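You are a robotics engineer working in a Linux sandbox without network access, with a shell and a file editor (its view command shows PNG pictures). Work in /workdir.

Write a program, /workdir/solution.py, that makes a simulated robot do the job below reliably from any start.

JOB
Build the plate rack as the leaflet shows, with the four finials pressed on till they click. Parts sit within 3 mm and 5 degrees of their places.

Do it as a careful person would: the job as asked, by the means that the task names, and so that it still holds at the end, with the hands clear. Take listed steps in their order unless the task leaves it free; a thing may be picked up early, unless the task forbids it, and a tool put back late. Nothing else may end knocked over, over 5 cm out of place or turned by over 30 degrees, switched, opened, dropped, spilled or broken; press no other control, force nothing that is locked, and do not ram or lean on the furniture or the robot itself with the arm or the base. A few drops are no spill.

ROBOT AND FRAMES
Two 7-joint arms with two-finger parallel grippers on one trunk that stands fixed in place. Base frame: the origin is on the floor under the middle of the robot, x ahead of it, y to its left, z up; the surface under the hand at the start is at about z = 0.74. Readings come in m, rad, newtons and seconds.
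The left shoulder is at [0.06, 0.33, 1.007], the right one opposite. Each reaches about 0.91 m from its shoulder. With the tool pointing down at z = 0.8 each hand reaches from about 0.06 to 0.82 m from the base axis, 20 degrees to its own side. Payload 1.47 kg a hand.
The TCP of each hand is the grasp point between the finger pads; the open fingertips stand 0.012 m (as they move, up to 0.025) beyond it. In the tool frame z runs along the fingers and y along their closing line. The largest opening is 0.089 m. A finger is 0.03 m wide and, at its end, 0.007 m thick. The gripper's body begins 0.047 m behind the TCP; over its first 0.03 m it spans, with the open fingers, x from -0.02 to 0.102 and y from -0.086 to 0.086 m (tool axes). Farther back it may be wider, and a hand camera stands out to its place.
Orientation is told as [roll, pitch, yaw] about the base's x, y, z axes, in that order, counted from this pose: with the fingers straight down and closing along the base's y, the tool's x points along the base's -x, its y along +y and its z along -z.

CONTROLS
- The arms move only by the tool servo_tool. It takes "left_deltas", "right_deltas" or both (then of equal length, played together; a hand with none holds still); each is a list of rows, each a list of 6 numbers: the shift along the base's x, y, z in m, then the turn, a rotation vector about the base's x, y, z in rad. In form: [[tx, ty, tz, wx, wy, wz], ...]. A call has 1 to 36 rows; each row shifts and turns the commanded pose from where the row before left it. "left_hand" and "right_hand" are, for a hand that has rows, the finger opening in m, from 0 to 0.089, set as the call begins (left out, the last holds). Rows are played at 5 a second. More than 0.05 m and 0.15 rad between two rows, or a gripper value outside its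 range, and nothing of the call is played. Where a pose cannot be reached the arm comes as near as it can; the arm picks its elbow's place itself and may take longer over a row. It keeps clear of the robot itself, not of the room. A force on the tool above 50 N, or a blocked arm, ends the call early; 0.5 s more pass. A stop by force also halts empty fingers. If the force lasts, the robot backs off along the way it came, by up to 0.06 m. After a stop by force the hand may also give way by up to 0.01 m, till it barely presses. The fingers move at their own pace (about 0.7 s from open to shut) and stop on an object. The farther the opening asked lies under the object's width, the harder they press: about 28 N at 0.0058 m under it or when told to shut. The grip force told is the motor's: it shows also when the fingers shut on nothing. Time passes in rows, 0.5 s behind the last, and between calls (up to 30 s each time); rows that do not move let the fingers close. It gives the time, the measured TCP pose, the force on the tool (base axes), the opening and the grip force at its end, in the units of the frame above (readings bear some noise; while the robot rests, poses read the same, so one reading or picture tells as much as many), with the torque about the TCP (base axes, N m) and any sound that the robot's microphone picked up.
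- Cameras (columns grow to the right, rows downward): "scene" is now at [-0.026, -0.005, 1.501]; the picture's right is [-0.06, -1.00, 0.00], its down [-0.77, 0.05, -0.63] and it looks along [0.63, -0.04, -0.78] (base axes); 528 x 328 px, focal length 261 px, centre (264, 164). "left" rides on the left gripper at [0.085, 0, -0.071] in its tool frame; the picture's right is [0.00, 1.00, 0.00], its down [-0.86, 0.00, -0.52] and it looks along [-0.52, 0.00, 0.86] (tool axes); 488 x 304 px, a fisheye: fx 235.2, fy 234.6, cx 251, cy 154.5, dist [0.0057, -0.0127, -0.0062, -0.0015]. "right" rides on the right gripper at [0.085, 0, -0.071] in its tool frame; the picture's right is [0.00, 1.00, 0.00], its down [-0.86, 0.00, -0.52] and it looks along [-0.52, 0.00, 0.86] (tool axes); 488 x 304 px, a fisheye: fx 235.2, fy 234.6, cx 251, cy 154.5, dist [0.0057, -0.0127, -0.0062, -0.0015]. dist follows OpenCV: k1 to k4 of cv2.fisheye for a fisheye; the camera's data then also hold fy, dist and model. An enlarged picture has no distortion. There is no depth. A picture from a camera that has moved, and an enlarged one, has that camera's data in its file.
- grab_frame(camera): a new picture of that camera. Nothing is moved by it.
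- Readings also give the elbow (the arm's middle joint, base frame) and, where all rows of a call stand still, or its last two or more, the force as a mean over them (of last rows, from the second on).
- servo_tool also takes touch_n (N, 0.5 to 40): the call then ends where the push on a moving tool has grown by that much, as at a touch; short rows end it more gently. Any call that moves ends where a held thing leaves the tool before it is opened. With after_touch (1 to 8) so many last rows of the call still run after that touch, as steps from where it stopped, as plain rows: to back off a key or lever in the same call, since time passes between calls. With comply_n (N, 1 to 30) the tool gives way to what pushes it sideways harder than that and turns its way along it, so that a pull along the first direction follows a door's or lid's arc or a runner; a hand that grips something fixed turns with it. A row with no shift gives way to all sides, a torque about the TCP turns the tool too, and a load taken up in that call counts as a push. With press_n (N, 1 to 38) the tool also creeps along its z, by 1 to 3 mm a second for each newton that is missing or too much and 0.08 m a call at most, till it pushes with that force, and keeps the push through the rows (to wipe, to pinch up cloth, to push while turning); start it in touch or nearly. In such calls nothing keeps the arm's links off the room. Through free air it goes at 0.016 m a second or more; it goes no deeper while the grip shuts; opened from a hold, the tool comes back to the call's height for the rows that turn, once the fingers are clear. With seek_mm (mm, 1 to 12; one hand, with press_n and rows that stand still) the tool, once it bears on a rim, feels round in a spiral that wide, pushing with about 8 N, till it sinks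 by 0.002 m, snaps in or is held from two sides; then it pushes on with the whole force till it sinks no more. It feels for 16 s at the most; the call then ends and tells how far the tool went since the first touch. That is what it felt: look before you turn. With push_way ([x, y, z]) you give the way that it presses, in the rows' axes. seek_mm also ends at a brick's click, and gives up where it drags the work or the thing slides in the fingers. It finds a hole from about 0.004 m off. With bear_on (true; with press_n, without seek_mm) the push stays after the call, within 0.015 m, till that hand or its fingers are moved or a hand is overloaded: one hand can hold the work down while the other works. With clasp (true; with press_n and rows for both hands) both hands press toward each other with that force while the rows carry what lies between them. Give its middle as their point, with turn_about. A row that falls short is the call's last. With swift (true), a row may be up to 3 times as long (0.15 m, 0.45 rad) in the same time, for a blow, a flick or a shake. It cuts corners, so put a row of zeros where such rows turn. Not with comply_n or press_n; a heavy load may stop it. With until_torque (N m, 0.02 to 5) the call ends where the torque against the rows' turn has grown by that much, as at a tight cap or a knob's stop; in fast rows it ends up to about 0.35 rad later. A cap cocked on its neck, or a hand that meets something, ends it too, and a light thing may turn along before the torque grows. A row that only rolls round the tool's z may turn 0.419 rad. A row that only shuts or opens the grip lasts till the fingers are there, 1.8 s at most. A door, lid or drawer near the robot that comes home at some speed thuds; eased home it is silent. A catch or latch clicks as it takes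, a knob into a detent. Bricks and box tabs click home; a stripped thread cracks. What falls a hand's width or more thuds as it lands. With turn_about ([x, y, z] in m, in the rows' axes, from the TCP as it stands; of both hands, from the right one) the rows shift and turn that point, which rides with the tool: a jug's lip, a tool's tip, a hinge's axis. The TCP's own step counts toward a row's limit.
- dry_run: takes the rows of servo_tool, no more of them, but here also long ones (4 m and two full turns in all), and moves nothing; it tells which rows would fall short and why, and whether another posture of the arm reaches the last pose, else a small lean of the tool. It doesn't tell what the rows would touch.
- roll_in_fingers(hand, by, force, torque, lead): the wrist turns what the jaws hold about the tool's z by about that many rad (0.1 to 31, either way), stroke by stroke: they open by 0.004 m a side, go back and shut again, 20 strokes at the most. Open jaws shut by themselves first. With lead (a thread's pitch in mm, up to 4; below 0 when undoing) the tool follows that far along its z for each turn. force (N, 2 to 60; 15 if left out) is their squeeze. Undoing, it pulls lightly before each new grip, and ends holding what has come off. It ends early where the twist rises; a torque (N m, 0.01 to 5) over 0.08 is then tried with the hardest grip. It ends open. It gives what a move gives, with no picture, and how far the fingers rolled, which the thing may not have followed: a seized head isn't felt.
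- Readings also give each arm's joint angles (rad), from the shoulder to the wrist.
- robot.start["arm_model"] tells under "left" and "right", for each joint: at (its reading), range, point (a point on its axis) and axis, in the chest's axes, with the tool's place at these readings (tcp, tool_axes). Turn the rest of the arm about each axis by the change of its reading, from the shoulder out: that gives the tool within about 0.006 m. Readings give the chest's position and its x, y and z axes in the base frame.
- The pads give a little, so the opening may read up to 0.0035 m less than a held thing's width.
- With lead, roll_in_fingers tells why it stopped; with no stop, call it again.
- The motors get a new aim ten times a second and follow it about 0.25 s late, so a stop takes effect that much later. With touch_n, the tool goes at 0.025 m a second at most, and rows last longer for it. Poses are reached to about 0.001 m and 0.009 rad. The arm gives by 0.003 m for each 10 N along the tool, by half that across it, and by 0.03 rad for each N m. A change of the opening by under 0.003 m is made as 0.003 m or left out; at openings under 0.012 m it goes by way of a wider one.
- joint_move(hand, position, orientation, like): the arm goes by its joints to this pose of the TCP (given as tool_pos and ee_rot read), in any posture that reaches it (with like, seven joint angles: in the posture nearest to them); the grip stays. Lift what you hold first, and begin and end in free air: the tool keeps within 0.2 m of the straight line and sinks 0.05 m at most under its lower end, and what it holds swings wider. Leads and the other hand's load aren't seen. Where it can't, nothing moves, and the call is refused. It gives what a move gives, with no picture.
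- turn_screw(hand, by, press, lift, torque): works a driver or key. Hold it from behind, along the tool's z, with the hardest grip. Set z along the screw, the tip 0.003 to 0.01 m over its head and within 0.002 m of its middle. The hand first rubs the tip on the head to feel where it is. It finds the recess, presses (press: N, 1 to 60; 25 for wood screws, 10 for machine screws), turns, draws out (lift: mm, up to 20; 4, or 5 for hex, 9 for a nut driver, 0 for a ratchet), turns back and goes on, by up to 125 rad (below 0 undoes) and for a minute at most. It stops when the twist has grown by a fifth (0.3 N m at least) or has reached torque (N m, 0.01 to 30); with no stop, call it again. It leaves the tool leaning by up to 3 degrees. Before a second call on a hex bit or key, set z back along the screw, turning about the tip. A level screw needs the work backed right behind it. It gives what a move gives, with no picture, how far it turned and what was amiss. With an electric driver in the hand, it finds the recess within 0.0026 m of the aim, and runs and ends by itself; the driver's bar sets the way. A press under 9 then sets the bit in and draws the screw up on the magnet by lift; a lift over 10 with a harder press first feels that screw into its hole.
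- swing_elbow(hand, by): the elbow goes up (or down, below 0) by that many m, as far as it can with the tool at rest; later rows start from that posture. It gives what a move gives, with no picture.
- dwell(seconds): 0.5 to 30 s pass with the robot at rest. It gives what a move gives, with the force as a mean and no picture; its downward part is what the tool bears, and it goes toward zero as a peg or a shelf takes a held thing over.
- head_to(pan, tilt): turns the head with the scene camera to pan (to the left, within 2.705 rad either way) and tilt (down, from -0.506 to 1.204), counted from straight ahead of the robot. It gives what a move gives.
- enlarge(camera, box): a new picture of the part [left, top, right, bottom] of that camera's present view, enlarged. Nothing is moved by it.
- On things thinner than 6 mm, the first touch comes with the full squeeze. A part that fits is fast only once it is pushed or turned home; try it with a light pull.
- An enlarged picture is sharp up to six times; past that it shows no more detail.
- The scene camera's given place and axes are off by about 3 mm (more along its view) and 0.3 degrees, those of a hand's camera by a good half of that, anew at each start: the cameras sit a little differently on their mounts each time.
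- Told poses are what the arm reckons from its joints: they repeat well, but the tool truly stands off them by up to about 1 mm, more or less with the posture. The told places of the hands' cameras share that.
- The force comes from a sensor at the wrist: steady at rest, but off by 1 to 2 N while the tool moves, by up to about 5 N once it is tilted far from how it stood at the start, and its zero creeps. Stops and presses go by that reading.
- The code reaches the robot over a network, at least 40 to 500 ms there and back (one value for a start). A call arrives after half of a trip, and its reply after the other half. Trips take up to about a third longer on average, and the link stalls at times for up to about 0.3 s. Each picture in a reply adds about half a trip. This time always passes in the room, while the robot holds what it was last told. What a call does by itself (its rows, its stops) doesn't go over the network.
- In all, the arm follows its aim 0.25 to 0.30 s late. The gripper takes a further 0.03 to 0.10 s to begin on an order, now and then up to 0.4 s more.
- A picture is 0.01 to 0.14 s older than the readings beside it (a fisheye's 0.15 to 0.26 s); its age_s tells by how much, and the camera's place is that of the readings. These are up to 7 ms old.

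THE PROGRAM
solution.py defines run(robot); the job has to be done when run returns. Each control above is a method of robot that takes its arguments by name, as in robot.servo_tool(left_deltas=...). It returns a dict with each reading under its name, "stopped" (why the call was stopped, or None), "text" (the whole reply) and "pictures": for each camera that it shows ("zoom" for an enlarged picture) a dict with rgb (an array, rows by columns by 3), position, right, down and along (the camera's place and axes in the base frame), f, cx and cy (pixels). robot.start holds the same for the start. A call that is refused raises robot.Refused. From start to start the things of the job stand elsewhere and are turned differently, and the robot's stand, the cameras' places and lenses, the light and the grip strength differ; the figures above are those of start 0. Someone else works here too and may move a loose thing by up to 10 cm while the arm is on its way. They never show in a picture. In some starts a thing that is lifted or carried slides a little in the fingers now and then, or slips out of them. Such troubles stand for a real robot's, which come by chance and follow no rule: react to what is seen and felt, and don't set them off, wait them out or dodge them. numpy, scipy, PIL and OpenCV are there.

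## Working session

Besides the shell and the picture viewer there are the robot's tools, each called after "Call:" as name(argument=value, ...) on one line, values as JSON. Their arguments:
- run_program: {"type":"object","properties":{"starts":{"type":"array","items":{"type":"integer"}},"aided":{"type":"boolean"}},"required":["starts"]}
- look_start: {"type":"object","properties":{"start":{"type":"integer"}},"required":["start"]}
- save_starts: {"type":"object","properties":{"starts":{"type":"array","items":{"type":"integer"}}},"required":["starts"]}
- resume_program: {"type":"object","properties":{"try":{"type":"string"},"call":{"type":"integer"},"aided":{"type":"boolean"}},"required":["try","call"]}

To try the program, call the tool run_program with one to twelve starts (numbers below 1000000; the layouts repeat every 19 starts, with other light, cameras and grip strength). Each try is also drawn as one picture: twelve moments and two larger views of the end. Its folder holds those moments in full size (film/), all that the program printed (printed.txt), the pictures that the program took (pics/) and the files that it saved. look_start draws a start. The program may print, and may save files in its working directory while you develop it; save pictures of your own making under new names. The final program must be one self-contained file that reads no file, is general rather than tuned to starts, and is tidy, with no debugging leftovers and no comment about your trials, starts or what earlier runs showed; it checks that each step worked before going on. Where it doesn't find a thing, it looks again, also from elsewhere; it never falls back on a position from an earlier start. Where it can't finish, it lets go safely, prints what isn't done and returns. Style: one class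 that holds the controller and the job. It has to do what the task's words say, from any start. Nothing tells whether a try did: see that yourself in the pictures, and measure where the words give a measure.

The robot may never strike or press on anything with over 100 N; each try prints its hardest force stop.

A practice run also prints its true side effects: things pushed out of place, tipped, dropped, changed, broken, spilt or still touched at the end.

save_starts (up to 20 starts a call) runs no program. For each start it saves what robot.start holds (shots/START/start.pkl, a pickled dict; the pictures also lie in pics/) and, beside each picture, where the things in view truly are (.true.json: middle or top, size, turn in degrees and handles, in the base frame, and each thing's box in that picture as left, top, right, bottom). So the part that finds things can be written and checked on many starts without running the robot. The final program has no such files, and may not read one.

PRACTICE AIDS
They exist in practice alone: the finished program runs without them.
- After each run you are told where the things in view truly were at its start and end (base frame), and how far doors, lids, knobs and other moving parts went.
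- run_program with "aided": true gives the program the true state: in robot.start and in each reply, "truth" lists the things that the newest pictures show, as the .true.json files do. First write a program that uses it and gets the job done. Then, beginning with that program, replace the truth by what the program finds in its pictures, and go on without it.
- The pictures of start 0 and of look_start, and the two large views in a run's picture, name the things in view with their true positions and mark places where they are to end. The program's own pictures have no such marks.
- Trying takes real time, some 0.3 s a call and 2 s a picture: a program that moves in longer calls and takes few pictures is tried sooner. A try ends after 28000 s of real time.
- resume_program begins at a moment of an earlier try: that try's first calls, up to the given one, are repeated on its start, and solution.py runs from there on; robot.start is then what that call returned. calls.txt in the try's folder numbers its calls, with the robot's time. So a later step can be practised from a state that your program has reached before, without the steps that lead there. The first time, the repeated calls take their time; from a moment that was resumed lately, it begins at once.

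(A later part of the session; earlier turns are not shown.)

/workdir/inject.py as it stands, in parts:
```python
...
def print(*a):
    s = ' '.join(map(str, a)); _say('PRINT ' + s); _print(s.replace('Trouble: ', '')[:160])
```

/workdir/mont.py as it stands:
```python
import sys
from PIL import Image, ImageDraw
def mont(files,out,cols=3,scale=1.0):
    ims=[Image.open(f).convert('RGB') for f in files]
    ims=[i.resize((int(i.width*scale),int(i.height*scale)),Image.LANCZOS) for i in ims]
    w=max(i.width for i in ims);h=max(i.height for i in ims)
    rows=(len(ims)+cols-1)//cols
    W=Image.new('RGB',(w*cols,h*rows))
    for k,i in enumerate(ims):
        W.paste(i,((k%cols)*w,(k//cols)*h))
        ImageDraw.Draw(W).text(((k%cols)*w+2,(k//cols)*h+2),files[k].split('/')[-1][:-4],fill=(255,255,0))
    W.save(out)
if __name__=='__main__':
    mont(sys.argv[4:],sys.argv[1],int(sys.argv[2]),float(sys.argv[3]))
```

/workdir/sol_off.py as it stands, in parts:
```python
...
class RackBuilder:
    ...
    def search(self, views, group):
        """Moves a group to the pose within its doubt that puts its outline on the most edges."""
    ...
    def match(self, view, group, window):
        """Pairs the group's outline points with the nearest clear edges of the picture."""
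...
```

```bash
cd /workdir; f=runs/019_start1/trace.txt; sed -n '845,925p' $f | grep -v "^ *fit  " | sed -E 's/ +/ /g; s/0\.([0-9]{4})/.\1/g' | cut -c1-130; python3 mont.py m.png 1 0.8 runs/019_start0/ov054.jpg runs/019_start1/ov085.jpg
```

```text
 TRUTH rail [0.582 0.135 0.856] y-86 t10 [0.845, 0.866]
 #486 l n2 [.5985 .1092 .9906 h-21.6 t17.8] F[ 1.7 -0.5 10.7] o.0128 
 TRUTH post [0.578 0.26 0.815] y-121 t12 [0.747, 0.883]
 TRUTH post [0.592 0.01 0.815] y-127 t11 [0.747, 0.883]
 TRUTH dowel [0.586 0.11 0.916] y-120 t16 [0.858, 0.974]
 TRUTH dowel [0.591 0.06 0.806] y-123 t11 [0.747, 0.864]
 TRUTH rail [0.577 0.135 0.855] y-87 t13 [0.844, 0.866]
 #487 l n3 [.5984 .1102 .9876 h-22.0 t18.3] F[ 3.1 -0.8 12.8] o.0132 
 TRUTH post [0.576 0.26 0.815] y-120 t14 [0.747, 0.883]
 TRUTH post [0.589 0.011 0.815] y-127 t14 [0.747, 0.883]
 TRUTH dowel [0.583 0.111 0.914] y-119 t19 [0.857, 0.972]
 TRUTH dowel [0.589 0.06 0.805] y-123 t14 [0.747, 0.863]
 TRUTH rail [0.572 0.135 0.855] y-87 t16 [0.843, 0.866]
 #488 l n2 [.5987 .1104 .9852 h-21.9 t17.7] F[ 3. -1. 12.3] o.0132 
 #489 l n3 [.5977 .1095 .9856 h-21.8 t18.0] F[ 0.8 -0.6 2.2] o.0132 
 TRUTH dowel [0.705 0.111 0.784] y-66 t124 [0.745, 0.824]
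 #490 l n1 [.5977 .1106 .9846 h-21.8 t18.0] F[ 0. 0.2 -0.1] o.0216 
 TRUTH dowel [0.745 0.113 0.746] y-87 t90 [0.738, 0.755]
 SOUND heard: thud
 #491 l n5 [.5964 .1105 1.0099 h-21.2 t17.9] F[0.4 0.4 0.1] o.0216 heard: thud
 tamp dowel@[.5989 .1101 .8592 y93.2 l0.0] .0220 t=902
 #492 l n5 [.5985 .1100 1.0036 h-21.7 t0.2] F[ 0.2 -0.1 0.5] o0.0 
 #493 l n24 T3.0 [.5979 .1100 .9079 h-21.6 t0.2] F[ 0.2 -0.1 0.1] o0.0 
 #494 l n2 [.5982 .1100 .9180 h-21.6 t0.2] F[0. 0. 0.1] o0.0 
 tamp dowel@[.5989 .1101 .7686 y93.2 l0.0] t=910
 #495 l n3 [.5980 .1100 .9124 h-21.6 t0.2] F[ 0.2 -0.1 0.2] o0.0 
 #496 l n3 [.5992 .1102 .9136 h-22.3 t0.2] F[ 0.2 -0.2 0.1] o0.0 
 TRUTH rail [0.576 0.135 0.856] y-87 t11 [0.846, 0.867]
 WORD stopped in row 7 (left hand): the force on the tool changed by as much as was asked; the commanded pose now lies on the row'
 #497 l n7 T3.0 [.5997 .1102 .8911 h-22.3 t0.2] F[0.1 0. 0.7] o0.0 STOP 7 (lefttouch 
 #498 l n2 [.5993 .1100 .8910 h-22.3 t0.4] F[0.7 0. 4.2] o0.0 
 #499 l n2 [.5990 .1098 .8906 h-22.2 t0.2] F[ 0.2 -0.6 7.8] o0.0 
 #500 l n2 [.5999 .1098 .8903 h-22.3 t0.2] F[-0.1 -0.5 10.7] o0.0 
 #501 l n2 [.5999 .1097 .8899 h-22.2 t0.0] F[ 0.3 0.1 14.3] o0.0 
 #502 l n2 [.6005 .1095 .8899 h-22.3 t0.3] F[ 0.7 -0.6 17.9] o0.0 
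 #503 l n2 [.6004 .1098 .8899 h-22.2 t0.6] F[ 2.2 -1.1 21.5] o0.0 
 #504 l n2 [.6001 .1096 .8897 h-21.9 t0.3] F[ 2.4 -1.5 25. ] o0.0 
 #505 l n2 [.6005 .1094 .8896 h-22.1 t0.0] F[ 2.3 -1.3 28.9] o0.0 
 #506 l n2 [.6003 .1096 .8896 h-22.2 t0.3] F[ 2.9 -1.8 31.6] o0.0 
 #507 l n2 [.6008 .1093 .8895 h-22.2 t0.2] F[ 2.1 -1.7 36. ] o0.0 
 #508 l n2 [.6004 .1094 .8895 h-22.2 t0.2] F[ 3.2 -1.2 39.5] o0.0 
 #509 l n2 [.6008 .1095 .8895 h-22.2 t0.3] F[ 2.5 -1.8 43.3] o0.0 
 TRUTH rail [0.579 0.134 0.856] y-87 t10 [0.845, 0.866]
 #510 l n10 [.6023 .1097 .8901 h-22.6 t0.5] F[1.3 0.2 2.7] o0.0 
 #511 l n3 [.5998 .1111 .9014 h-22.6 t0.5] F[ 0.1 -0.1 0.4] o0.0 
 check_seat dowel@[.5989 .1101 .7502 y93.2 l0.0] t=930
 fit ov084 base q0.70 n1194 d[-0.1 0.9 0. -0. 0. -1.4]
 fit ov085 dowel q0.16 n79 d[ 0.1 -0. -0. -0.1 -0.1 0. ]
PRINT Trouble: the dowel does not sit in its place.
recover t=930
 #514 l n7 [.6000 .1105 .9513 h-22.5 t0.3] F[ 0.1 -0.3 0.4] o0.0 
 survey t=934
 #515 l n17 [.2502 .5595 1.0499 h28.6 t0.4] F[0.1 0. 0.3] o0.0 
 things base@[.5458 .1317 .7402 y93.1 l0.0] holder@[.6541 .4500 .7402 y-90.1 l0.0] strip@[.7887 -.1991 .7169 y4.5 l17.0] strip@[.7
add_part dowel t=938
 finish dowel@[.5971 .1095 .7502 y93.1 l0.0] t=938
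 scout [.5971 .1095 .8077] .1000 t=938
 #524 r n22 [.6103 .1189 .9577 h39.6 t11.3] F[ 0.1 -0.4 0.2] o.0884 
 #526 r n22 [.2504 -.5593 1.0495 h-28.7 t0.2] F[ 0.2 0. -0.1] o.0884 
 #527 l n18 [.6246 .0979 .9537 h-22.0 t5.4] F[0. 0. 0.5] o.0888 
 =(ns,ns,ns)
 fit ov086 base q0.82 n2077 d[ 0.4 -1.3 0. -0. 0. -0.8]
 fit ov087 dowel q0.30 n110 d[-0.1 -0.1 -0.9 0.6 0.6 0. ]
add_part dowel t=956
 hunt dowel t=956
 scout [.5984 .1099 .7602] .2000 t=956
 #529 l n18 [.2503 .5593 1.0505 h28.8 t0.3] F[ 0.3 -0.2 0.2] o.0888 
 #531 r n22 [.6247 .1303 .9581 h39.5 t11.2] F[ 0.3 -0.2 -0.3] o.0884 
 #532 r n3 [.6230 .1301 .9568 h39.0 t11.6] F[ 0. -0.1 -0.2] o.0884 
 #534 r n22 [.2488 -.5601 1.0492 h-28.8 t0.3] F[ 0.3 -0.2 0. ] o.0884 
 #535 l n18 [.6452 .0900 .9521 h-22.0 t5.6] F[0.2 0.2 0.5] o.0888 
 =(ns,ns,ns)
```

View /workdir/m.png

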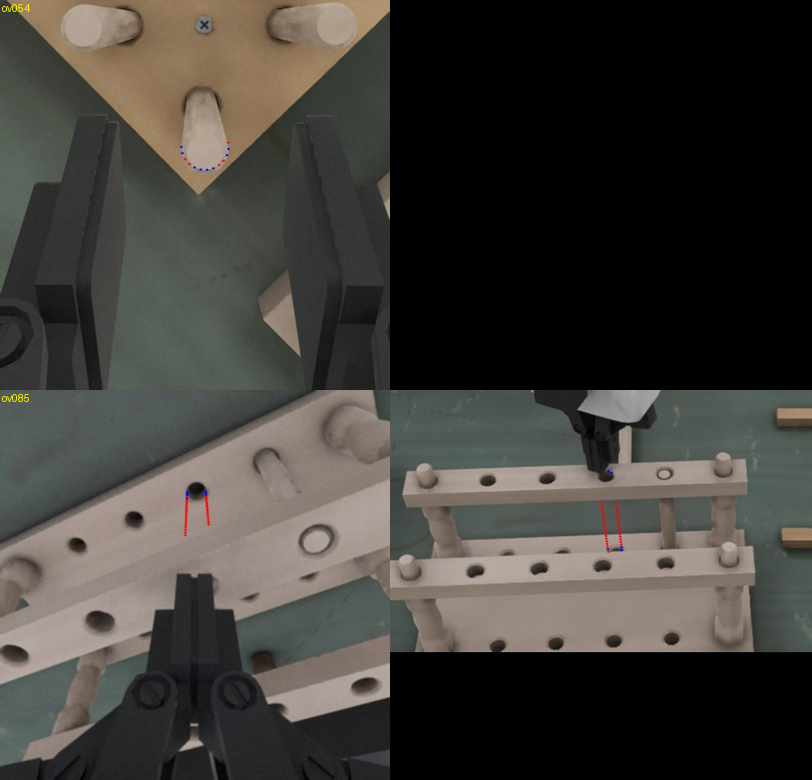

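```bash
cd /workdir; f=runs/019_start1/trace.txt; sed -n '783,846p' $f | grep -v "^ *fit  " | sed -E 's/ +/ /g; s/0\.([0-9]{4})/.\1/g' | cut -c1-130; grep "TRUTH \(post\|rail\)" $f | tail -8
```

```text
 #447 l n2 [.6016 .0593 .9087 h-26.5 t0.2] F[-0.8 -0.4 15. ] o0.0 
 #448 l n2 [.6016 .0594 .9086 h-26.5 t0.3] F[-0.9 -0.6 18.7] o0.0 
 #449 l n2 [.6018 .0595 .9083 h-26.6 t0.4] F[-1. -0.6 22.3] o0.0 
 TRUTH dowel [0.602 0.059 0.824] y-124 t1 [0.766, 0.882]
 #450 l n2 [.6011 .0599 .9057 h-26.5 t0.5] F[ 0.9 -1.2 22. ] o0.0 
 TRUTH dowel [0.602 0.06 0.819] y-124 t0 [0.762, 0.877]
 #451 l n3 [.6016 .0595 .9010 h-26.6 t0.3] F[ 0.3 -1.1 22.4] o0.0 
 TRUTH dowel [0.602 0.06 0.814] y-124 t0 [0.757, 0.872]
 #452 l n3 [.6017 .0591 .8957 h-26.6 t0.2] F[ 0.2 -1.1 22.1] o0.0 
 TRUTH dowel [0.601 0.06 0.809] y-124 t0 [0.751, 0.866]
 #453 l n3 [.6014 .0590 .8905 h-26.6 t0.2] F[ 0.2 -0.9 22.4] o0.0 
 TRUTH dowel [0.601 0.06 0.805] y-124 t0 [0.748, 0.863]
 #454 l n3 [.6011 .0593 .8870 h-26.4 t0.1] F[ 0.4 -1.3 24.8] o0.0 
 #455 l n2 [.6015 .0592 .8870 h-26.4 t0.2] F[-2.2 -0.4 28.3] o0.0 
 #456 l n2 [.6015 .0594 .8870 h-26.4 t0.2] F[-1.1 -1.7 29.9] o0.0 
 #457 l n2 [.6011 .0593 .8870 h-26.6 t0.3] F[-1.2 -1.3 32.8] o0.0 
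 #458 l n2 [.6013 .0593 .8870 h-26.6 t0.2] F[-1.8 -0.8 35.4] o0.0 
 #459 l n2 [.6016 .0593 .8870 h-26.6 t0.0] F[-1.5 -0.5 38.2] o0.0 
 #460 l n2 [.6014 .0594 .8869 h-26.6 t0.1] F[-1. -1.7 39.7] o0.0 
 #461 l n1 [.6014 .0594 .8869 h-26.6 t0.1] F[-1.6 -1.4 41.2] o0.0 
 #462 l n9 [.6006 .0585 .8871 h-26.5 t0.2] F[0.1 0.1 1. ] o0.0 
 #463 l n3 [.6010 .0595 .8994 h-26.1 t0.2] F[ 0.2 -0.1 0.3] o0.0 
 check_seat dowel@[.6013 .0599 .7476 y93.2 l0.0] t=868
 fit ov078 base q0.83 n974 d[ 0.5 -0.1 0. 0. 0. 1.6]
 fit ov079 dowel q0.81 n74 d[ 0. -0. -0. 1. 1. -0.]
add_part dowel t=868
 pick dowel@[.6060 .4270 .7462 y-90.0 l0.0] [.5987 .1104 .7482 y93.3 l0.0] plan(left c=0.00 o=0.033 w=0.013 take=[.0004 -.0020 .13
 #466 l n14 [.6039 .4264 .9282 h10.5 t20.5] F[0.3 0.1 0. ] o.0328 
 check_part left dowel@[.6060 .4270 .7462 y-90.0 l0.0] t=873
 fit ov080 dowel q0.91 n102 d[-0.8 1.2 0. 0.5 -0.4 -0. ]
 #468 l n2 [.6049 .4275 .9179 h10.6 t20.5] F[ 0.6 -0.2 0.1] o.0328 
 #469 l n11 T3.5 [.6050 .4272 .8775 h10.5 t20.5] F[ 0.8 -0.2 0. ] o.0328 
 #470 l n1 [.6050 .4273 .8776 h10.5 t20.5] F[ 0.7 -0.1 0.2] o.0124 
 TRUTH dowel [0.607 0.428 0.839] y-90 t0 [0.781, 0.896]
 #471 l n5 [.6047 .4276 .9126 h10.5 t20.5] F[ 0.5 0. -0.2] o.0124 
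 insert (-.0250,-.0500,.0080) t=879
 align (-.0250,-.0500,.0080) t=879
 TRUTH dowel [0.598 0.11 0.934] y-122 t1 [0.876, 0.991]
 #472 l n14 [.5954 .1114 1.0077 h-21.3 t20.8] F[ 0.2 0.2 -0.2] o.0124 
 fit ov081 base q0.82 n1126 d[-0.2 -0.4 0. 0. -0. -0.8] | dowel q0.60 n226 d[-0.5 -0.1 1.1 -4.8 32.2 -1.8]
 TRUTH dowel [0.597 0.11 0.931] y-122 t2 [0.873, 0.988]
 #475 l n3 [.5969 .1104 1.0047 h-21.3 t19.0] F[0.2 0.3 0. ] o.0124 
 fit ov082 base q0.84 n1133 d[-0.2 0.1 0. 0. 0. -0.9] | dowel q0.52 n226 d[-1.6 -0.1 1.9 -0.1 27.1 0. ]
 #478 l n3 [.5985 .1093 1.0066 h-21.5 t17.2] F[ 0.1 0.3 -0.1] o.0124 
 fit ov083 base q0.81 n1142 d[0.2 0. 0. 0. 0. 0.6] | dowel q0.51 n225 d[ 0.5 0.1 0.6 5.5 -12.3 1.6]
 TRUTH dowel [0.596 0.11 0.934] y-122 t3 [0.876, 0.992]
 #481 l n3 [.5972 .1101 1.0077 h-21.5 t18.0] F[ 0.3 0.4 -0.2] o.0124 
 =[.5976 .1102 .8838 h-21.8 t17.8]
 TRUTH dowel [0.595 0.11 0.92 ] y-122 t3 [0.863, 0.978]
 #482 l n8 T4.0 [.5967 .1102 .9945 h-21.6 t17.9] F[0.3 0.3 2. ] o.0124 
 #483 l n2 [.5984 .1097 .9944 h-21.6 t18.2] F[0.2 0.3 5.6] o.0124 
 #484 l n2 [.5979 .1103 .9944 h-22.1 t18.3] F[0.6 0.6 9.2] o.0124 
 TRUTH post [0.588 0.26 0.814] y-121 t3 [0.748, 0.881]
 TRUTH post [0.601 0.01 0.814] y-128 t3 [0.748, 0.881]
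 TRUTH dowel [0.594 0.11 0.92 ] y-122 t6 [0.862, 0.978]
 TRUTH dowel [0.599 0.06 0.806] y-124 t3 [0.748, 0.864]
 TRUTH rail [0.593 0.135 0.855] y-87 t3 [0.847, 0.864]
 #485 l n2 [.5985 .1100 .9934 h-21.6 t17.7] F[ 1.2 0.1 11.4] o.0124 
 TRUTH post [0.581 0.26 0.815] y-121 t9 [0.747, 0.883]
 TRUTH post [0.596 0.01 0.815] y-127 t8 [0.747, 0.882]
 TRUTH dowel [0.588 0.11 0.918] y-121 t12 [0.86, 0.976]
 TRUTH dowel [0.594 0.06 0.806] y-123 t8 [0.748, 0.864]
 TRUTH rail [0.582 0.135 0.856] y-86 t10 [0.845, 0.866]
 #486 l n2 [.5985 .1092 .9906 h-21.6 t17.8] F[ 1.7 -0.5 10.7] o.0128 
    TRUTH post [0.589 0.011 0.815] y-127 t14 [0.747, 0.883]
    TRUTH rail [0.572 0.135 0.855] y-87 t16 [0.843, 0.866]
      TRUTH rail [0.576 0.135 0.856] y-87 t11 [0.846, 0.867]
      TRUTH rail [0.579 0.134 0.856] y-87 t10 [0.845, 0.866]
    TRUTH rail [0.597 0.137 0.887] y-87 t2 [0.873, 0.901]
      TRUTH rail [0.596 0.135 0.871] y-86 t4 [0.853, 0.888]
      TRUTH rail [0.597 0.135 0.87 ] y-87 t2 [0.857, 0.883]
    TRUTH rail [0.597 0.136 0.865] y-87 t2 [0.852, 0.878]
```

```bash
cd /workdir; python3 mont.py m.png 1 1.0 runs/019_start1/ov081.jpg runs/019_start1/ov083.jpg; grep -h -o "dowel q[0-9.]* n[0-9]* d\[.*" runs/01[569]_*/trace.txt | wc -l;  grep -h "| dowel q" runs/016_*/trace.txt | sed -E 's/.*dowel q([0-9.]+).*/\1/' | sort | awk '{a[NR]=$1} END{print NR,a[1],a[2],a[3],a[5],a[int(NR/4)],a[int(NR/2)]}'
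```

```text
612
45 0.52 0.57 0.58 0.59 0.70 0.76
```

View /workdir/m.png

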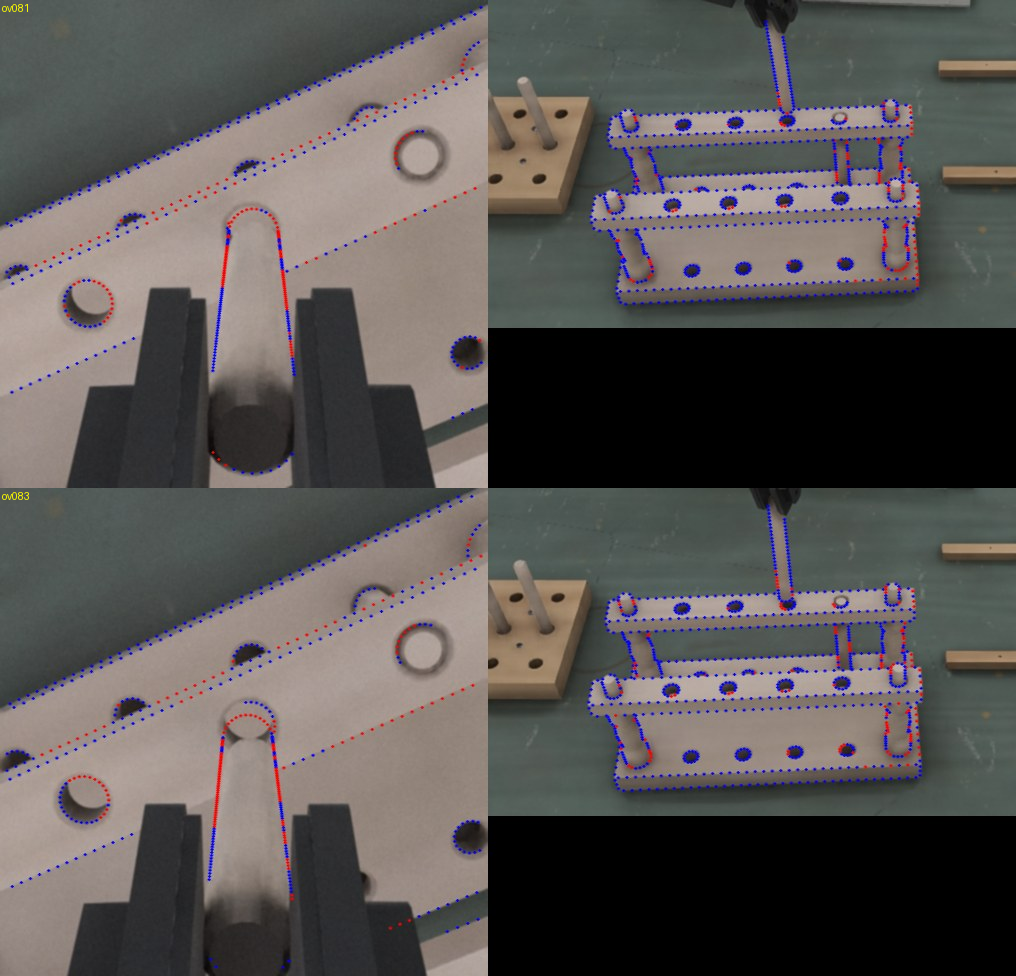

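```bash
cd /workdir; cat rep.py; cat mock.py; cp -r src src_bak_ctx6; grep -n "clearance(" src/*.py | cut -c1-170; cat > depth.py <<'EOF'
import re,glob,numpy as np
out=[]
for f in sorted(glob.glob('runs/01[569]_*/trace.txt')):
    L=open(f).read().split('\n'); kind=None
    for i,l in enumerate(L):
        m=re.match(r'\s*pick (\w+)',l)
        if m: kind=m[1]
        m=re.match(r'\s*=\[(\S+) (\S+) (\S+) h',l)
        if m and kind=='dowel':
            z=float(m[3]); seq=[]
            for k in L[i+1:i+12]:
                q=re.search(r'#\d+ \w n\d+ (T4.0)? ?\[\S+ \S+ (\S+) .*F\[\s*(\S+)\s+(\S+)\s+(\S+?)\s*\]',k)
                if q: seq.append('%.1f/%.0f'%((z+0.115-float(q[2]))*1000,float(q[5])))
            print(f.split('/')[1][:11],' '.join(seq[:5]))
EOF
python3 depth.py | awk '{printf "%s | ", $0; if (NR%3==0) print ""}' | sed 's/_start/s/g' | head -30
```

```text
def rep(f,*pairs):
    p=f'/workdir/src/{f}.py'; s=open(p).read()
    for a,b in zip(pairs[::2],pairs[1::2]):
        assert s.count(a)==1,(f,s.count(a),a)
        s=s.replace(a,b)
    open(p,'w').write(s)
def cut(f,start,end,new):
    p=f'/workdir/src/{f}.py'; s=open(p).read()
    a=s.index(start); b=s.index(end,a+1) if end else len(s)
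    open(p,'w').write(s[:a]+new+s[b:])
# mock.py DROPNAME... : runs the built solution.py's job flow offline with a perfect arm and no pictures
import sys,os,pickle,numpy as np,importlib.util,dd
os.makedirs('/tmp/mock',exist_ok=True); os.chdir('/tmp/mock')
spec=importlib.util.spec_from_file_location('sol','/workdir/solution.py'); L=importlib.util.module_from_spec(spec); spec.loader.exec_module(L)
L._PICKLE=False
from types import SimpleNamespace as NS
class R:
    class Refused(Exception): pass
    def __init__(s,S): s.S=S
    def servo_tool(s,**k):
        h='left' if 'left_deltas' in k else 'right'; T=s.S.aim[h].copy(); now={}
        assert 1<=len(k[h+'_deltas'])<=36
        for r in k[h+'_deltas']:
            assert np.linalg.norm(r[:3])<=0.0501 and np.linalg.norm(r[3:])<=0.15,r
            T=L.pose(T[:3,3]+r[:3],L.turn(r[3:])@T[:3,:3])
        if h+'_hand' in k: now[h+'_opening']=k[h+'_hand'] or s.S.w
        now.update({h+'_tool_pos':T[:3,3],h+'_ee_rot':L.Rotation.from_matrix(T[:3,:3]@L.TOOL_AT_REST).as_euler('xyz'),'stopped':None,'text':''}); return now
for n in sys.argv[1:]:
    d=dd.load(n); S=L.RackBuilder.__new__(L.RackBuilder); S.__dict__.update(d['state']); S.skins={}; S.now=d['now']; S.last_seen={}; S.unrest=0; S.robot=R(S); S.w=0
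    S.lens={'scene':{'rgb':np.ones(3)*len(n)}}
    p=pickle.load(open(f'/workdir/data/stray{n}.pkl','rb')); S.things.append(p); S.settle(p)
    S.look=lambda *a:NS(); S.survey=lambda:S.use(None)
    def fit(views,groups,**k):
        for g in groups: g.quality,g.count=1,100
    S.fit=fit
    stance=S.stance; pick=S.pick
    def pk(part,goal,plan,aside=False): S.w=plan.width; pick(part,goal,plan,aside); S.w=0
    S.pick=pk
    def hunt(kind):
        f=S.last_seen.get(kind,L.pose((0.4,-0.3+0.1*len(S.all_of(kind)),0))); S.scout(f[:3,3]*(1,1,0)+(0,0,.76),0.2)
        f=L.pose((0.35,-0.4,0),f[:3,:3]) if f[2,3]>0.78 or kind not in S.last_seen else f; S.last_seen.pop(kind,None)
        f[1,3]+=0.06*len(S.all_of(kind,state='loose'))*(f[2,3]==0)
        S.things.append(L.thing_at(kind,L.raised(f,S.table-L.lowest(kind,f))))
    S.hunt=hunt
    S.assemble(); print(n,'done',[len(S.open_slots(k)) for k in L.SLOTS])
src/e_plan.py:26:    def clearance(self, tool, opening, skip=()):
src/e_plan.py:53:            least = self.clearance(tool, opening, [load])
src/e_plan.py:88:            free = self.clearance(tool, opening, [part])
src/e_plan.py:91:                    self.clearance(raised(tool, h), opening) < 0 for h in (0.003, 0.02, 0.05))):
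src/e_plan.py:223:                    if all(reachable(hand, step) and self.clearance(step, 0.0, [part]) > 0.001 for step in path):
src/e_plan.py:238:                       and self.clearance(step, TOW_OPENING, self.all_of('base', 'finial')) > 0.004
src/f_job.py:10:            if reachable(hand, tool) and self.clearance(tool, 0.089) > 0.025:
src/f_job.py:114:                    and self.clearance(take, plan.opening, [part]) > 0):
src/f_job.py:272:                          if self.clearance(raised(seated, lift), part.width, [part]) > 0.0012), None)
src/f_job.py:331:                if reachable(hand, raised(tool, 0.03)) and self.clearance(tool, 0.02, [part]) > 0:
src/f_job.py:396:                    and self.clearance(raised(down, 0.004), 0.0, [part]) > 0.002):
015s20 3.2/3 3.3/6 3.4/9 3.9/11 5.2/13 | 015s20 2.8/3 3.2/6 3.2/10 4.0/12 4.6/14 | 015s20 3.1/3 3.2/6 3.4/10 4.6/11 5.5/13 | 
015s20 3.0/3 3.1/7 3.3/10 3.4/12 3.7/16 | 015s20 0.8/1 1.3/4 2.3/6 3.4/8 | 015s20 -6.9/1 -6.8/4 -6.7/7 -6.5/11 -6.2/14 | 
015s33 3.6/2 3.8/5 5.5/9 7.3/10 10.9/10 | 015s33 4.8/-1 7.0/-1 12.3/-1 | 015s33 5.7/-1 8.6/-0 14.5/-1 | 
015s33 3.1/2 3.2/5 3.6/7 4.3/10 5.9/11 | 015s33 3.0/2 3.0/6 3.2/9 3.4/12 3.8/14 | 015s33 5.5/-1 8.3/-1 14.6/-1 | 
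015s33 5.2/-1 7.5/-1 12.5/-1 | 015s33 4.9/-1 8.2/-1 14.8/-1 | 015s37 3.4/3 3.5/6 3.5/8 3.7/12 4.3/14 | 
015s37 5.5/-0 8.6/-0 14.8/0 | 015s37 6.4/0 8.9/-0 14.1/0 | 015s37 6.0/0 9.1/0 15.2/0 | 
015s37 3.7/3 3.8/6 3.8/10 4.5/12 5.8/14 | 015s37 2.5/1 2.4/4 2.5/8 3.5/10 4.3/13 | 015s37 3.2/4 3.6/7 4.8/9 6.0/11 7.9/13 | 
015s37 2.0/1 2.0/5 2.1/8 2.9/11 3.9/13 | 016s20 4.2/3 4.5/6 4.6/8 5.6/11 6.7/13 | 016s20 3.1/3 3.2/6 3.4/8 3.8/11 4.9/14 | 
016s20 3.2/4 3.5/7 4.4/9 5.1/12 6.4/14 | 016s20 3.5/4 3.5/7 3.6/10 3.7/13 4.1/16 | 016s20 4.6/3 4.6/7 4.9/10 6.0/12 6.7/14 | 
016s20 3.7/3 3.8/6 3.8/9 3.9/13 5.0/17 | 016s20 3.6/4 3.7/7 3.8/11 4.6/14 5.0/16 | 016s20 5.3/2 5.4/6 5.5/10 5.6/14 5.8/17 | 
016s22 3.4/1 3.4/4 4.3/7 5.8/10 6.9/11 | 016s22 3.0/4 3.3/8 3.4/10 3.9/14 4.7/16 | 016s22 3.2/3 3.3/7 3.4/10 3.4/14 4.3/16 | 
016s22 3.9/2 4.1/5 4.9/7 5.7/9 6.6/11 | 016s22 3.2/3 3.2/6 3.4/8 3.5/11 3.8/14 | 016s22 3.4/3 3.2/6 3.5/9 3.8/11 4.9/14 | 
016s22 3.4/2 3.5/6 4.0/9 5.5/11 6.4/12 | 016s22 4.1/1 4.2/6 4.2/9 4.4/12 4.6/14 | 016s24 5.1/0 6.7/2 7.1/6 7.7/8 9.0/10 | 
016s24 2.8/1 2.8/4 2.8/7 2.9/11 3.3/13 | 016s24 4.8/1 4.8/5 4.9/8 5.0/11 5.1/14 | 016s24 3.8/4 3.9/7 4.1/10 3.9/13 4.2/16 | 
016s24 3.9/2 4.1/6 4.3/10 5.3/11 6.2/14 | 016s24 3.8/3 3.9/6 4.0/10 4.7/12 5.7/15 | 016s24 3.2/1 3.2/5 3.7/8 4.8/10 6.9/11 | 
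016s24 4.2/2 4.1/6 4.2/10 4.7/14 5.4/16 | 016s25 4.7/1 4.8/4 4.9/7 4.7/10 5.7/13 | 016s25 6.3/0 6.6/4 6.7/7 6.8/10 6.9/12 | 
016s25 2.9/0 2.9/4 2.7/7 3.0/10 3.8/12 | 016s25 3.2/2 3.5/6 3.5/8 3.6/11 4.3/14 | 016s25 5.3/0 5.2/4 5.3/7 6.5/9 7.6/12 | 
016s25 3.7/3 3.7/6 3.8/9 3.9/13 5.1/15 | 016s25 3.3/4 3.5/7 3.6/11 5.3/13 6.4/15 | 016s25 3.8/3 3.8/7 3.9/10 4.1/12 5.1/15 | 
016s33 6.2/-0 8.4/-0 13.2/-0 13.2/-1 -11.2/-0 | 016s37 3.4/3 3.5/6 3.6/9 3.7/11 4.5/14 | 016s37 3.7/3 3.5/6 4.9/8 5.7/10 6.8/12 | 
016s37 2.1/0 2.2/4 2.5/8 2.8/10 2.7/14 | 016s37 2.6/0 2.8/4 3.0/7 3.4/9 4.9/11 | 016s37 3.2/3 3.2/6 3.3/10 4.3/12 5.4/14 | 
016s37 2.9/0 2.9/4 3.1/8 4.3/10 5.2/12 | 016s37 2.7/0 2.9/5 4.0/7 5.0/8 6.6/11 | 016s37 2.5/4 2.7/7 3.1/10 4.2/14 5.3/16 | 
019s1 4.3/2 4.3/6 4.4/9 5.1/12 6.1/14 | 019s1 4.3/2 4.4/6 4.4/9 5.4/11 | 019s1 4.4/3 4.5/7 4.6/9 5.4/13 6.5/15 | 
019s1 2.6/2 2.6/6 2.8/9 3.3/12 4.3/14 | 019s1 -0.8/-1 0.4/0 3.9/-0 7.6/2 8.2/8 | 019s1 2.9/3 2.9/5 3.0/8 3.8/11 4.8/13 | 
019s1 3.0/3 3.2/6 3.4/10 4.1/12 4.6/15 | 019s1 3.8/3 3.9/7 3.9/10 4.5/12 5.6/15 | 019s1 4.6/-0 4.8/4 4.6/8 4.8/11 5.6/14 | 
019s5 4.9/-0 5.0/4 5.1/7 5.4/10 6.4/11 | 019s5 3.5/2 3.5/5 4.3/8 5.1/10 6.4/12 | 019s5 5.7/0 8.6/0 13.3/0 16.3/0 22.9/0 | 
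```

```bash
cd /workdir; python3 - <<'EOF'
import re,glob,numpy as np,collections
D=collections.defaultdict(list)
for f in sorted(glob.glob('runs/01[2-9]_*/trace.txt')):
    first=False
    for l in open(f):
        if re.match(r'\s*pick ',l): first=True
        m=re.search(r'\| (\w+) q([\d.]+) n(\d+) d\[(.*)\]',l)
        if m and first:
            first=False; d=np.array(m[4].split(),float); D[m[1]].append((f.split('/')[1],float(m[2]),d))
for k,v in D.items():
    d=np.array([x[2] for x in v]); q=np.array([x[1] for x in v])
    print(k,len(v),'q',np.percentile(q,[0,10,50]).round(2),'med',np.median(d,0).round(1),'mad',(1.48*np.median(abs(d-np.median(d,0)),0)).round(1))
    for n,qq,x in v:
        if abs(x[0])>2.5 or abs(x[2])>2.5 or abs(x[4])>35 or qq<0.55: print('   ',n,qq,x)
EOF
```

```text
post 134 q [0.55 0.61 0.72] med [ 0.3 -0.2 -0.5 -0.6 -2.7 -0.2] mad [0.4 0.2 0.4 4.6 2.2 1.7]
    016_start20 0.55 [-1.9 -0.2  3.7  6.9 -8.9  2.6]
rail 56 q [0.83 0.89 0.93] med [-0.4  0.  -0.   0.4 -1.6  0.9] mad [0.5 0.1 0.4 0.8 4.3 3.8]
    014_start25 0.9 [ -0.    0.4   2.4   0.8 -55.4   0.4]
dowel 128 q [0.57 0.63 0.78] med [ 0.  -0.1 -0.1 -2.3 -1.2 -0.7] mad [0.9 0.3 0.7 8.4 5.7 3. ]
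    014_start25 0.67 [  0.6  -0.4  -2.   25.3 -74.3   9.4]
    014_start8 0.83 [  0.3   0.5  -0.4  16.2 -80.8   5.7]
    015_start20 0.74 [  4.8  -0.2  -3.8   2.9 -82.3   1.2]
    016_start25 0.58 [-2.7 -0.2  2.  -3.9 45.9 -1.3]
strip 14 q [0.86 0.9  0.93] med [-0.2  0.   0.  -0.4 -1.2  0.4] mad [0.8 0.2 0.4 0.9 4.1 2.4]
finial 22 q [0.54 0.78 0.88] med [ 0.   0.   0.2 -0.2  9.4  0. ] mad [ 0.7  0.1  0.5  0.6 12.2  0. ]
    016_start22 0.54 [-0.7 -0.2 -0.7  1.3 -9.1 -0. ]
```

```bash
cd /workdir; for a in "014_start25 -74.3" "014_start8 -80.8" "015_start20 -82.3" "016_start25 45.9" "014_start25 -55.4"; do set -- $a; f=runs/$1/trace.txt; n=$(grep -n -e "| .* $2 " $f | head -1 | cut -d: -f1); echo "== $a"; sed -n $((n-8)),$((n+12))p $f | grep -v "insert\|align\|WORD" | sed -E 's/ +/ /g; s/0\.([0-9]{4})/.\1/g; s/base q[^|]*\|//' | cut -c1-110; done
```

```text
== 014_start25 -74.3
 #345 l n1 [.5538 .4232 .8770 h10.7 t19.9] F[-0.6 -0.7 -0.2] o.0125 
 TRUTH dowel [0.555 0.423 0.839] {'yaw': -90.0, 'tilt': 0, 'foot_top_z': [0.781, 0.897]}
 #346 l n5 [.5534 .4230 .9123 h10.6 t19.9] F[-0.5 -0.6 -0.3] o.0125 
 =plan(left c=0.00 o=0.033 take=[.0004 -.0020 .1321 h100.7 t20.1] h=-0.52)
 TRUTH dowel [0.537 0.058 0.936] {'yaw': -131.0, 'tilt': 4, 'foot_top_z': [0.878, 0.994]}
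 #347 l n16 [.5368 .0548 1.0086 h-29.8 t20.6] F[-0.4 -0.4 -0.2] o.0128 
 fit ov043  dowel q0.67 n191 d[ 0.6 -0.4 -2. 25.3 -74.3 9.4]
 fit ov044  dowel q0.58 n192 d[ -2. -0.3 1.5 17.8 -98.2 6.5]
recover t=714
 set_down [.5551 .4237 .7448 y-90.0 l0.3] .1870 stored t=714
 TRUTH dowel [0.571 0.423 0.83 ] {'yaw': -94.0, 'tilt': 16, 'foot_top_z': [0.773, 0.887]}
 #350 l n17 [.5547 .4227 .9019 h10.7 t19.5] F[-0.5 -0.8 -0.1] o.0128 
 TRUTH dowel [0.571 0.424 0.823] {'yaw': -94.0, 'tilt': 16, 'foot_top_z': [0.765, 0.88]}
 #351 l n12 T3.0 [.5545 .4231 .8945 h10.7 t19.5] F[-0.4 -0.8 0.1] o.0128 STOP 4 (lefttouch 
 TRUTH dowel [0.521 0.419 0.772] {'yaw': -88.0, 'tilt': 90, 'foot_top_z': [0.763, 0.781]}
 #352 l n1 [.5546 .4232 .8947 h10.7 t19.5] F[-0.3 -0.7 -0.2] o.0285 
 #353 l n7 [.5544 .4229 .9450 h10.7 t19.5] F[-0.5 -0.6 -0.3] o.0285 
 check_part left dowel@[.5550 .4235 .7448 y-90.0 l0.0] t=726
 fit ov045 dowel q0.58 n102 d[ 2. -0.4 -0. -3.1 -16.4 0. ]
== 014_start8 -80.8
 TRUTH dowel [0.555 0.369 0.839] {'yaw': -90.0, 'tilt': 1, 'foot_top_z': [0.781, 0.897]}
 #350 l n5 [.5526 .3677 .9140 h4.3 t20.0] F[ 0. -0.7 -0.9] o.0128 
 #351 l n3 [.5524 .3688 .9128 h4.3 t19.9] F[ 0.2 -0.9 -0.7] o.0128 
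 =plan(left c=0.05 o=0.033 take=[.0002 -.0021 .1321 h94.5 t20.1] h=-0.56)
 TRUTH dowel [0.579 0.007 0.935] {'yaw': -128.0, 'tilt': 5, 'foot_top_z': [0.877, 0.993]}
 #352 l n17 [.5802 .0047 1.0099 h-32.1 t20.1] F[ 0.1 -0.7 -0.7] o.0128 
 fit ov037  dowel q0.83 n209 d[ 0.3 0.5 -0.4 16.2 -80.8 5.7]
 TRUTH corner post [0.603 0.153 0.815] {'yaw': -113.0, 'tilt': 5, 'foot_top_z': [0.748, 0.882]}
 TRUTH corner post [ 0.578 -0.096 0.815] {'yaw': -130.0, 'tilt': 5, 'foot_top_z': [0.748, 0.882]}
 TRUTH dowel [0.59 0.003 0.85 ] {'yaw': -121.0, 'tilt': 8, 'foot_top_z': [0.792, 0.908]}
 TRUTH dowel [ 0.582 -0.046 0.807] {'yaw': -115.0, 'tilt': 5, 'foot_top_z': [0.748, 0.865]}
 TRUTH drilled top rail [0.594 0.028 0.856] {'yaw': 84.0, 'tilt': 5, 'foot_top_z': [0.846, 0.865]}
 #355 l n3 [.5816 .0072 1.0032 h-32.2 t24.7] F[ 0.1 -0.5 -1.3] o.0125 
 fit ov038  dowel q0.90 n181 d[ 0.5 0.2 0.1 -0.2 -25.8 -0.2]
 fit ov039  dowel q0.92 n181 d[ 0. 0.2 1. -0.1 -26.3 -0.2]
Traceback (most recent call last):
 File "solution.py", line 1653, in run
 try: _run(_Robot(robot))
 ~~~~^^^^^^^^^^^^^^^
== 015_start20 -82.3
 TRUTH dowel [0.594 0.208 0.934] y-119 t4 [0.876, 0.992]
 TRUTH dowel [0.592 0.16 0.843] y-121 t1 [0.786, 0.901]
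 TRUTH dowel [0.594 0.11 0.843] y-123 t1 [0.785, 0.901]
 TRUTH dowel [0.595 0.06 0.842] y-127 t1 [0.785, 0.9]
 TRUTH rail [0.593 0.134 0.893] y-88 t1 [0.883, 0.902]
 #472 l n3 [.5928 .2080 1.0075 h-12.8 t20.0] F[-0.3 -0.4 -0.5] o.0127 
 fit ov037  dowel q0.74 n171 d[ 4.8 -0.2 -3.8 2.9 -82.3 1.2]
 TRUTH dowel [0.595 0.208 0.923] y-119 t0 [0.865, 0.981]
 TRUTH dowel [0.6 0.158 0.834] y-120 t4 [0.776, 0.892]
 TRUTH dowel [0.602 0.109 0.834] y-123 t4 [0.776, 0.892]
 TRUTH dowel [0.604 0.058 0.834] y-126 t4 [0.776, 0.892]
 TRUTH rail [0.598 0.133 0.883] y-88 t4 [0.874, 0.893]
 #475 l n4 [.5892 .2090 .9968 h-12.9 t24.3] F[-0.1 -0.5 -0.6] o.0127 
 fit ov038  dowel q0.71 n127 d[ 0.9 -0.2 3.5 5. -29.9 2.4]
 TRUTH dowel [0.595 0.208 0.926] y-119 t2 [0.868, 0.984]
 TRUTH dowel [0.603 0.157 0.837] y-120 t5 [0.779, 0.895]
 TRUTH dowel [0.604 0.108 0.838] y-123 t5 [0.78, 0.896]
 TRUTH dowel [0.606 0.057 0.839] y-126 t5 [0.781, 0.897]
 TRUTH rail [0.599 0.133 0.887] y-88 t5 [0.875, 0.899]
== 016_start25 45.9
 #234 l n1 [.5050 .3775 .8758 h5.9 t20.1] F[-0.4 -0.1 0.1] o.0128 
 TRUTH dowel [0.506 0.378 0.839] y-90 t1 [0.781, 0.896]
 #235 l n5 [.5042 .3775 .9109 h5.9 t20.1] F[-0.5 0. -0.2] o.0128 
 =plan(left c=0.00 o=0.033 take=[.0002 -.0020 .1321 h96.0 t20.1] h=-0.45)
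 TRUTH dowel [0.638 0.053 0.933] y-122 t1 [0.876, 0.991]
 #236 l n15 [.6362 .0536 1.0055 h-25.8 t19.9] F[-0.3 0. -0.2] o.0125 
 fit ov031  dowel q0.58 n219 d[-2.7 -0.2 2. -3.9 45.9 -1.3]
 TRUTH dowel [0.636 0.053 0.931] y-122 t3 [0.873, 0.989]
 #239 l n3 [.6377 .0523 1.0034 h-25.7 t17.2] F[-0.3 0.2 -0.2] o.0125 
 fit ov032  dowel q0.52 n215 d[ -0. -0.1 -0. -2.5 -17.6 -0.7]
 #242 l n3 [.6375 .0525 1.0034 h-25.7 t18.3] F[-0.2 0.1 -0.2] o.0125 
 =[.6376 .0524 .8806 h-25.6 t18.3]
 TRUTH dowel [0.637 0.053 0.917] y-122 t2 [0.859, 0.975]
 #243 l n8 T4.0 [.6378 .0523 .9893 h-25.7 t18.4] F[-0.1 0. 0.3] o.0125 
 #244 l n2 [.6379 .0522 .9890 h-25.7 t18.4] F[-0.2 0.3 3.9] o.0125 
 #245 l n2 [.6379 .0516 .9889 h-25.7 t18.3] F[ 0. -0.1 7.1] o.0125 
 #246 l n2 [.6382 .0518 .9888 h-25.3 t18.6] F[-0.1 -0.6 10.3] o.0125 
 #247 l n2 [.6381 .0519 .9887 h-25.9 t18.5] F[ 0.1 -0.7 12.1] o.0125 
 #248 l n2 [.6382 .0514 .9886 h-25.4 t18.5] F[-0.3 -0.6 15.4] o.0125 
== 014_start25 -55.4
 #161 r n1 [.5589 -.3656 .7668 h-15.2 t0.3] F[ 0. 0.2 -0.1] o.0282 
 TRUTH drilled top rail [ 0.588 -0.374 0.783] {'yaw': -15.0, 'tilt': 0, 'foot_top_z': [0.775, 0.791]}
 #162 r n5 [.5587 -.3655 .8018 h-15.2 t0.4] F[-0.2 0.1 -1. ] o.0282 
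 =plan(right c=0.05 o=0.048 take=[.0300 -.0000 .0282 h180.0 t0.0] h=1.54)
 TRUTH drilled top rail [0.54 0.078 0.897] {'yaw': 88.0, 'tilt': 3, 'foot_top_z': [0.881, 0.914]}
 #163 r n21 [.5384 .0483 .9199 h88.1 t0.5] F[-0.1 0.2 -1.1] o.0282 
 fit ov027  rail q0.90 n328 d[ -0. 0.4 2.4 0.8 -55.4 0.4]
 #166 r n3 [.5383 .0474 .9173 h88.6 t3.0] F[-0.3 0.4 -0.9] o.0282 
 fit ov028  rail q0.94 n327 d[-0. 0.3 -0.2 0.6 0.1 0.6]
 #169 r n3 [.5383 .0475 .9173 h88.6 t3.0] F[-0.2 0.2 -0.9] o.0282 
 =[.5383 .0490 .8756 h88.6 t3.0]
 lower [.5383 .0490 .8756 h88.6 t3.1] t=366
 TRUTH drilled top rail [0.54 0.079 0.855] {'yaw': 88.0, 'tilt': 0, 'foot_top_z': [0.847, 0.863]}
 #170 r n16 T5.0 [.5380 .0486 .8758 h88.6 t2.9] F[-0.1 0.5 0.4] o.0282 STOP 16 (righttouch 
 =bool
 #171 r n1 [.5380 .0477 .8759 h88.6 t2.9] F[ 0. 0.1 -0.2] o.0371 
 #172 r n6 [.5377 .0482 .9161 h88.6 t2.9] F[-0.3 0.1 -0.1] o.0371 
add_part dowel t=374
 pick dowel@[.5083 .3314 .7449 y-89.9 l0.0] [.6379 .0027 .7469 y88.6 l0.0] .1150 plan(left c=0.05 o=0.033 take
```

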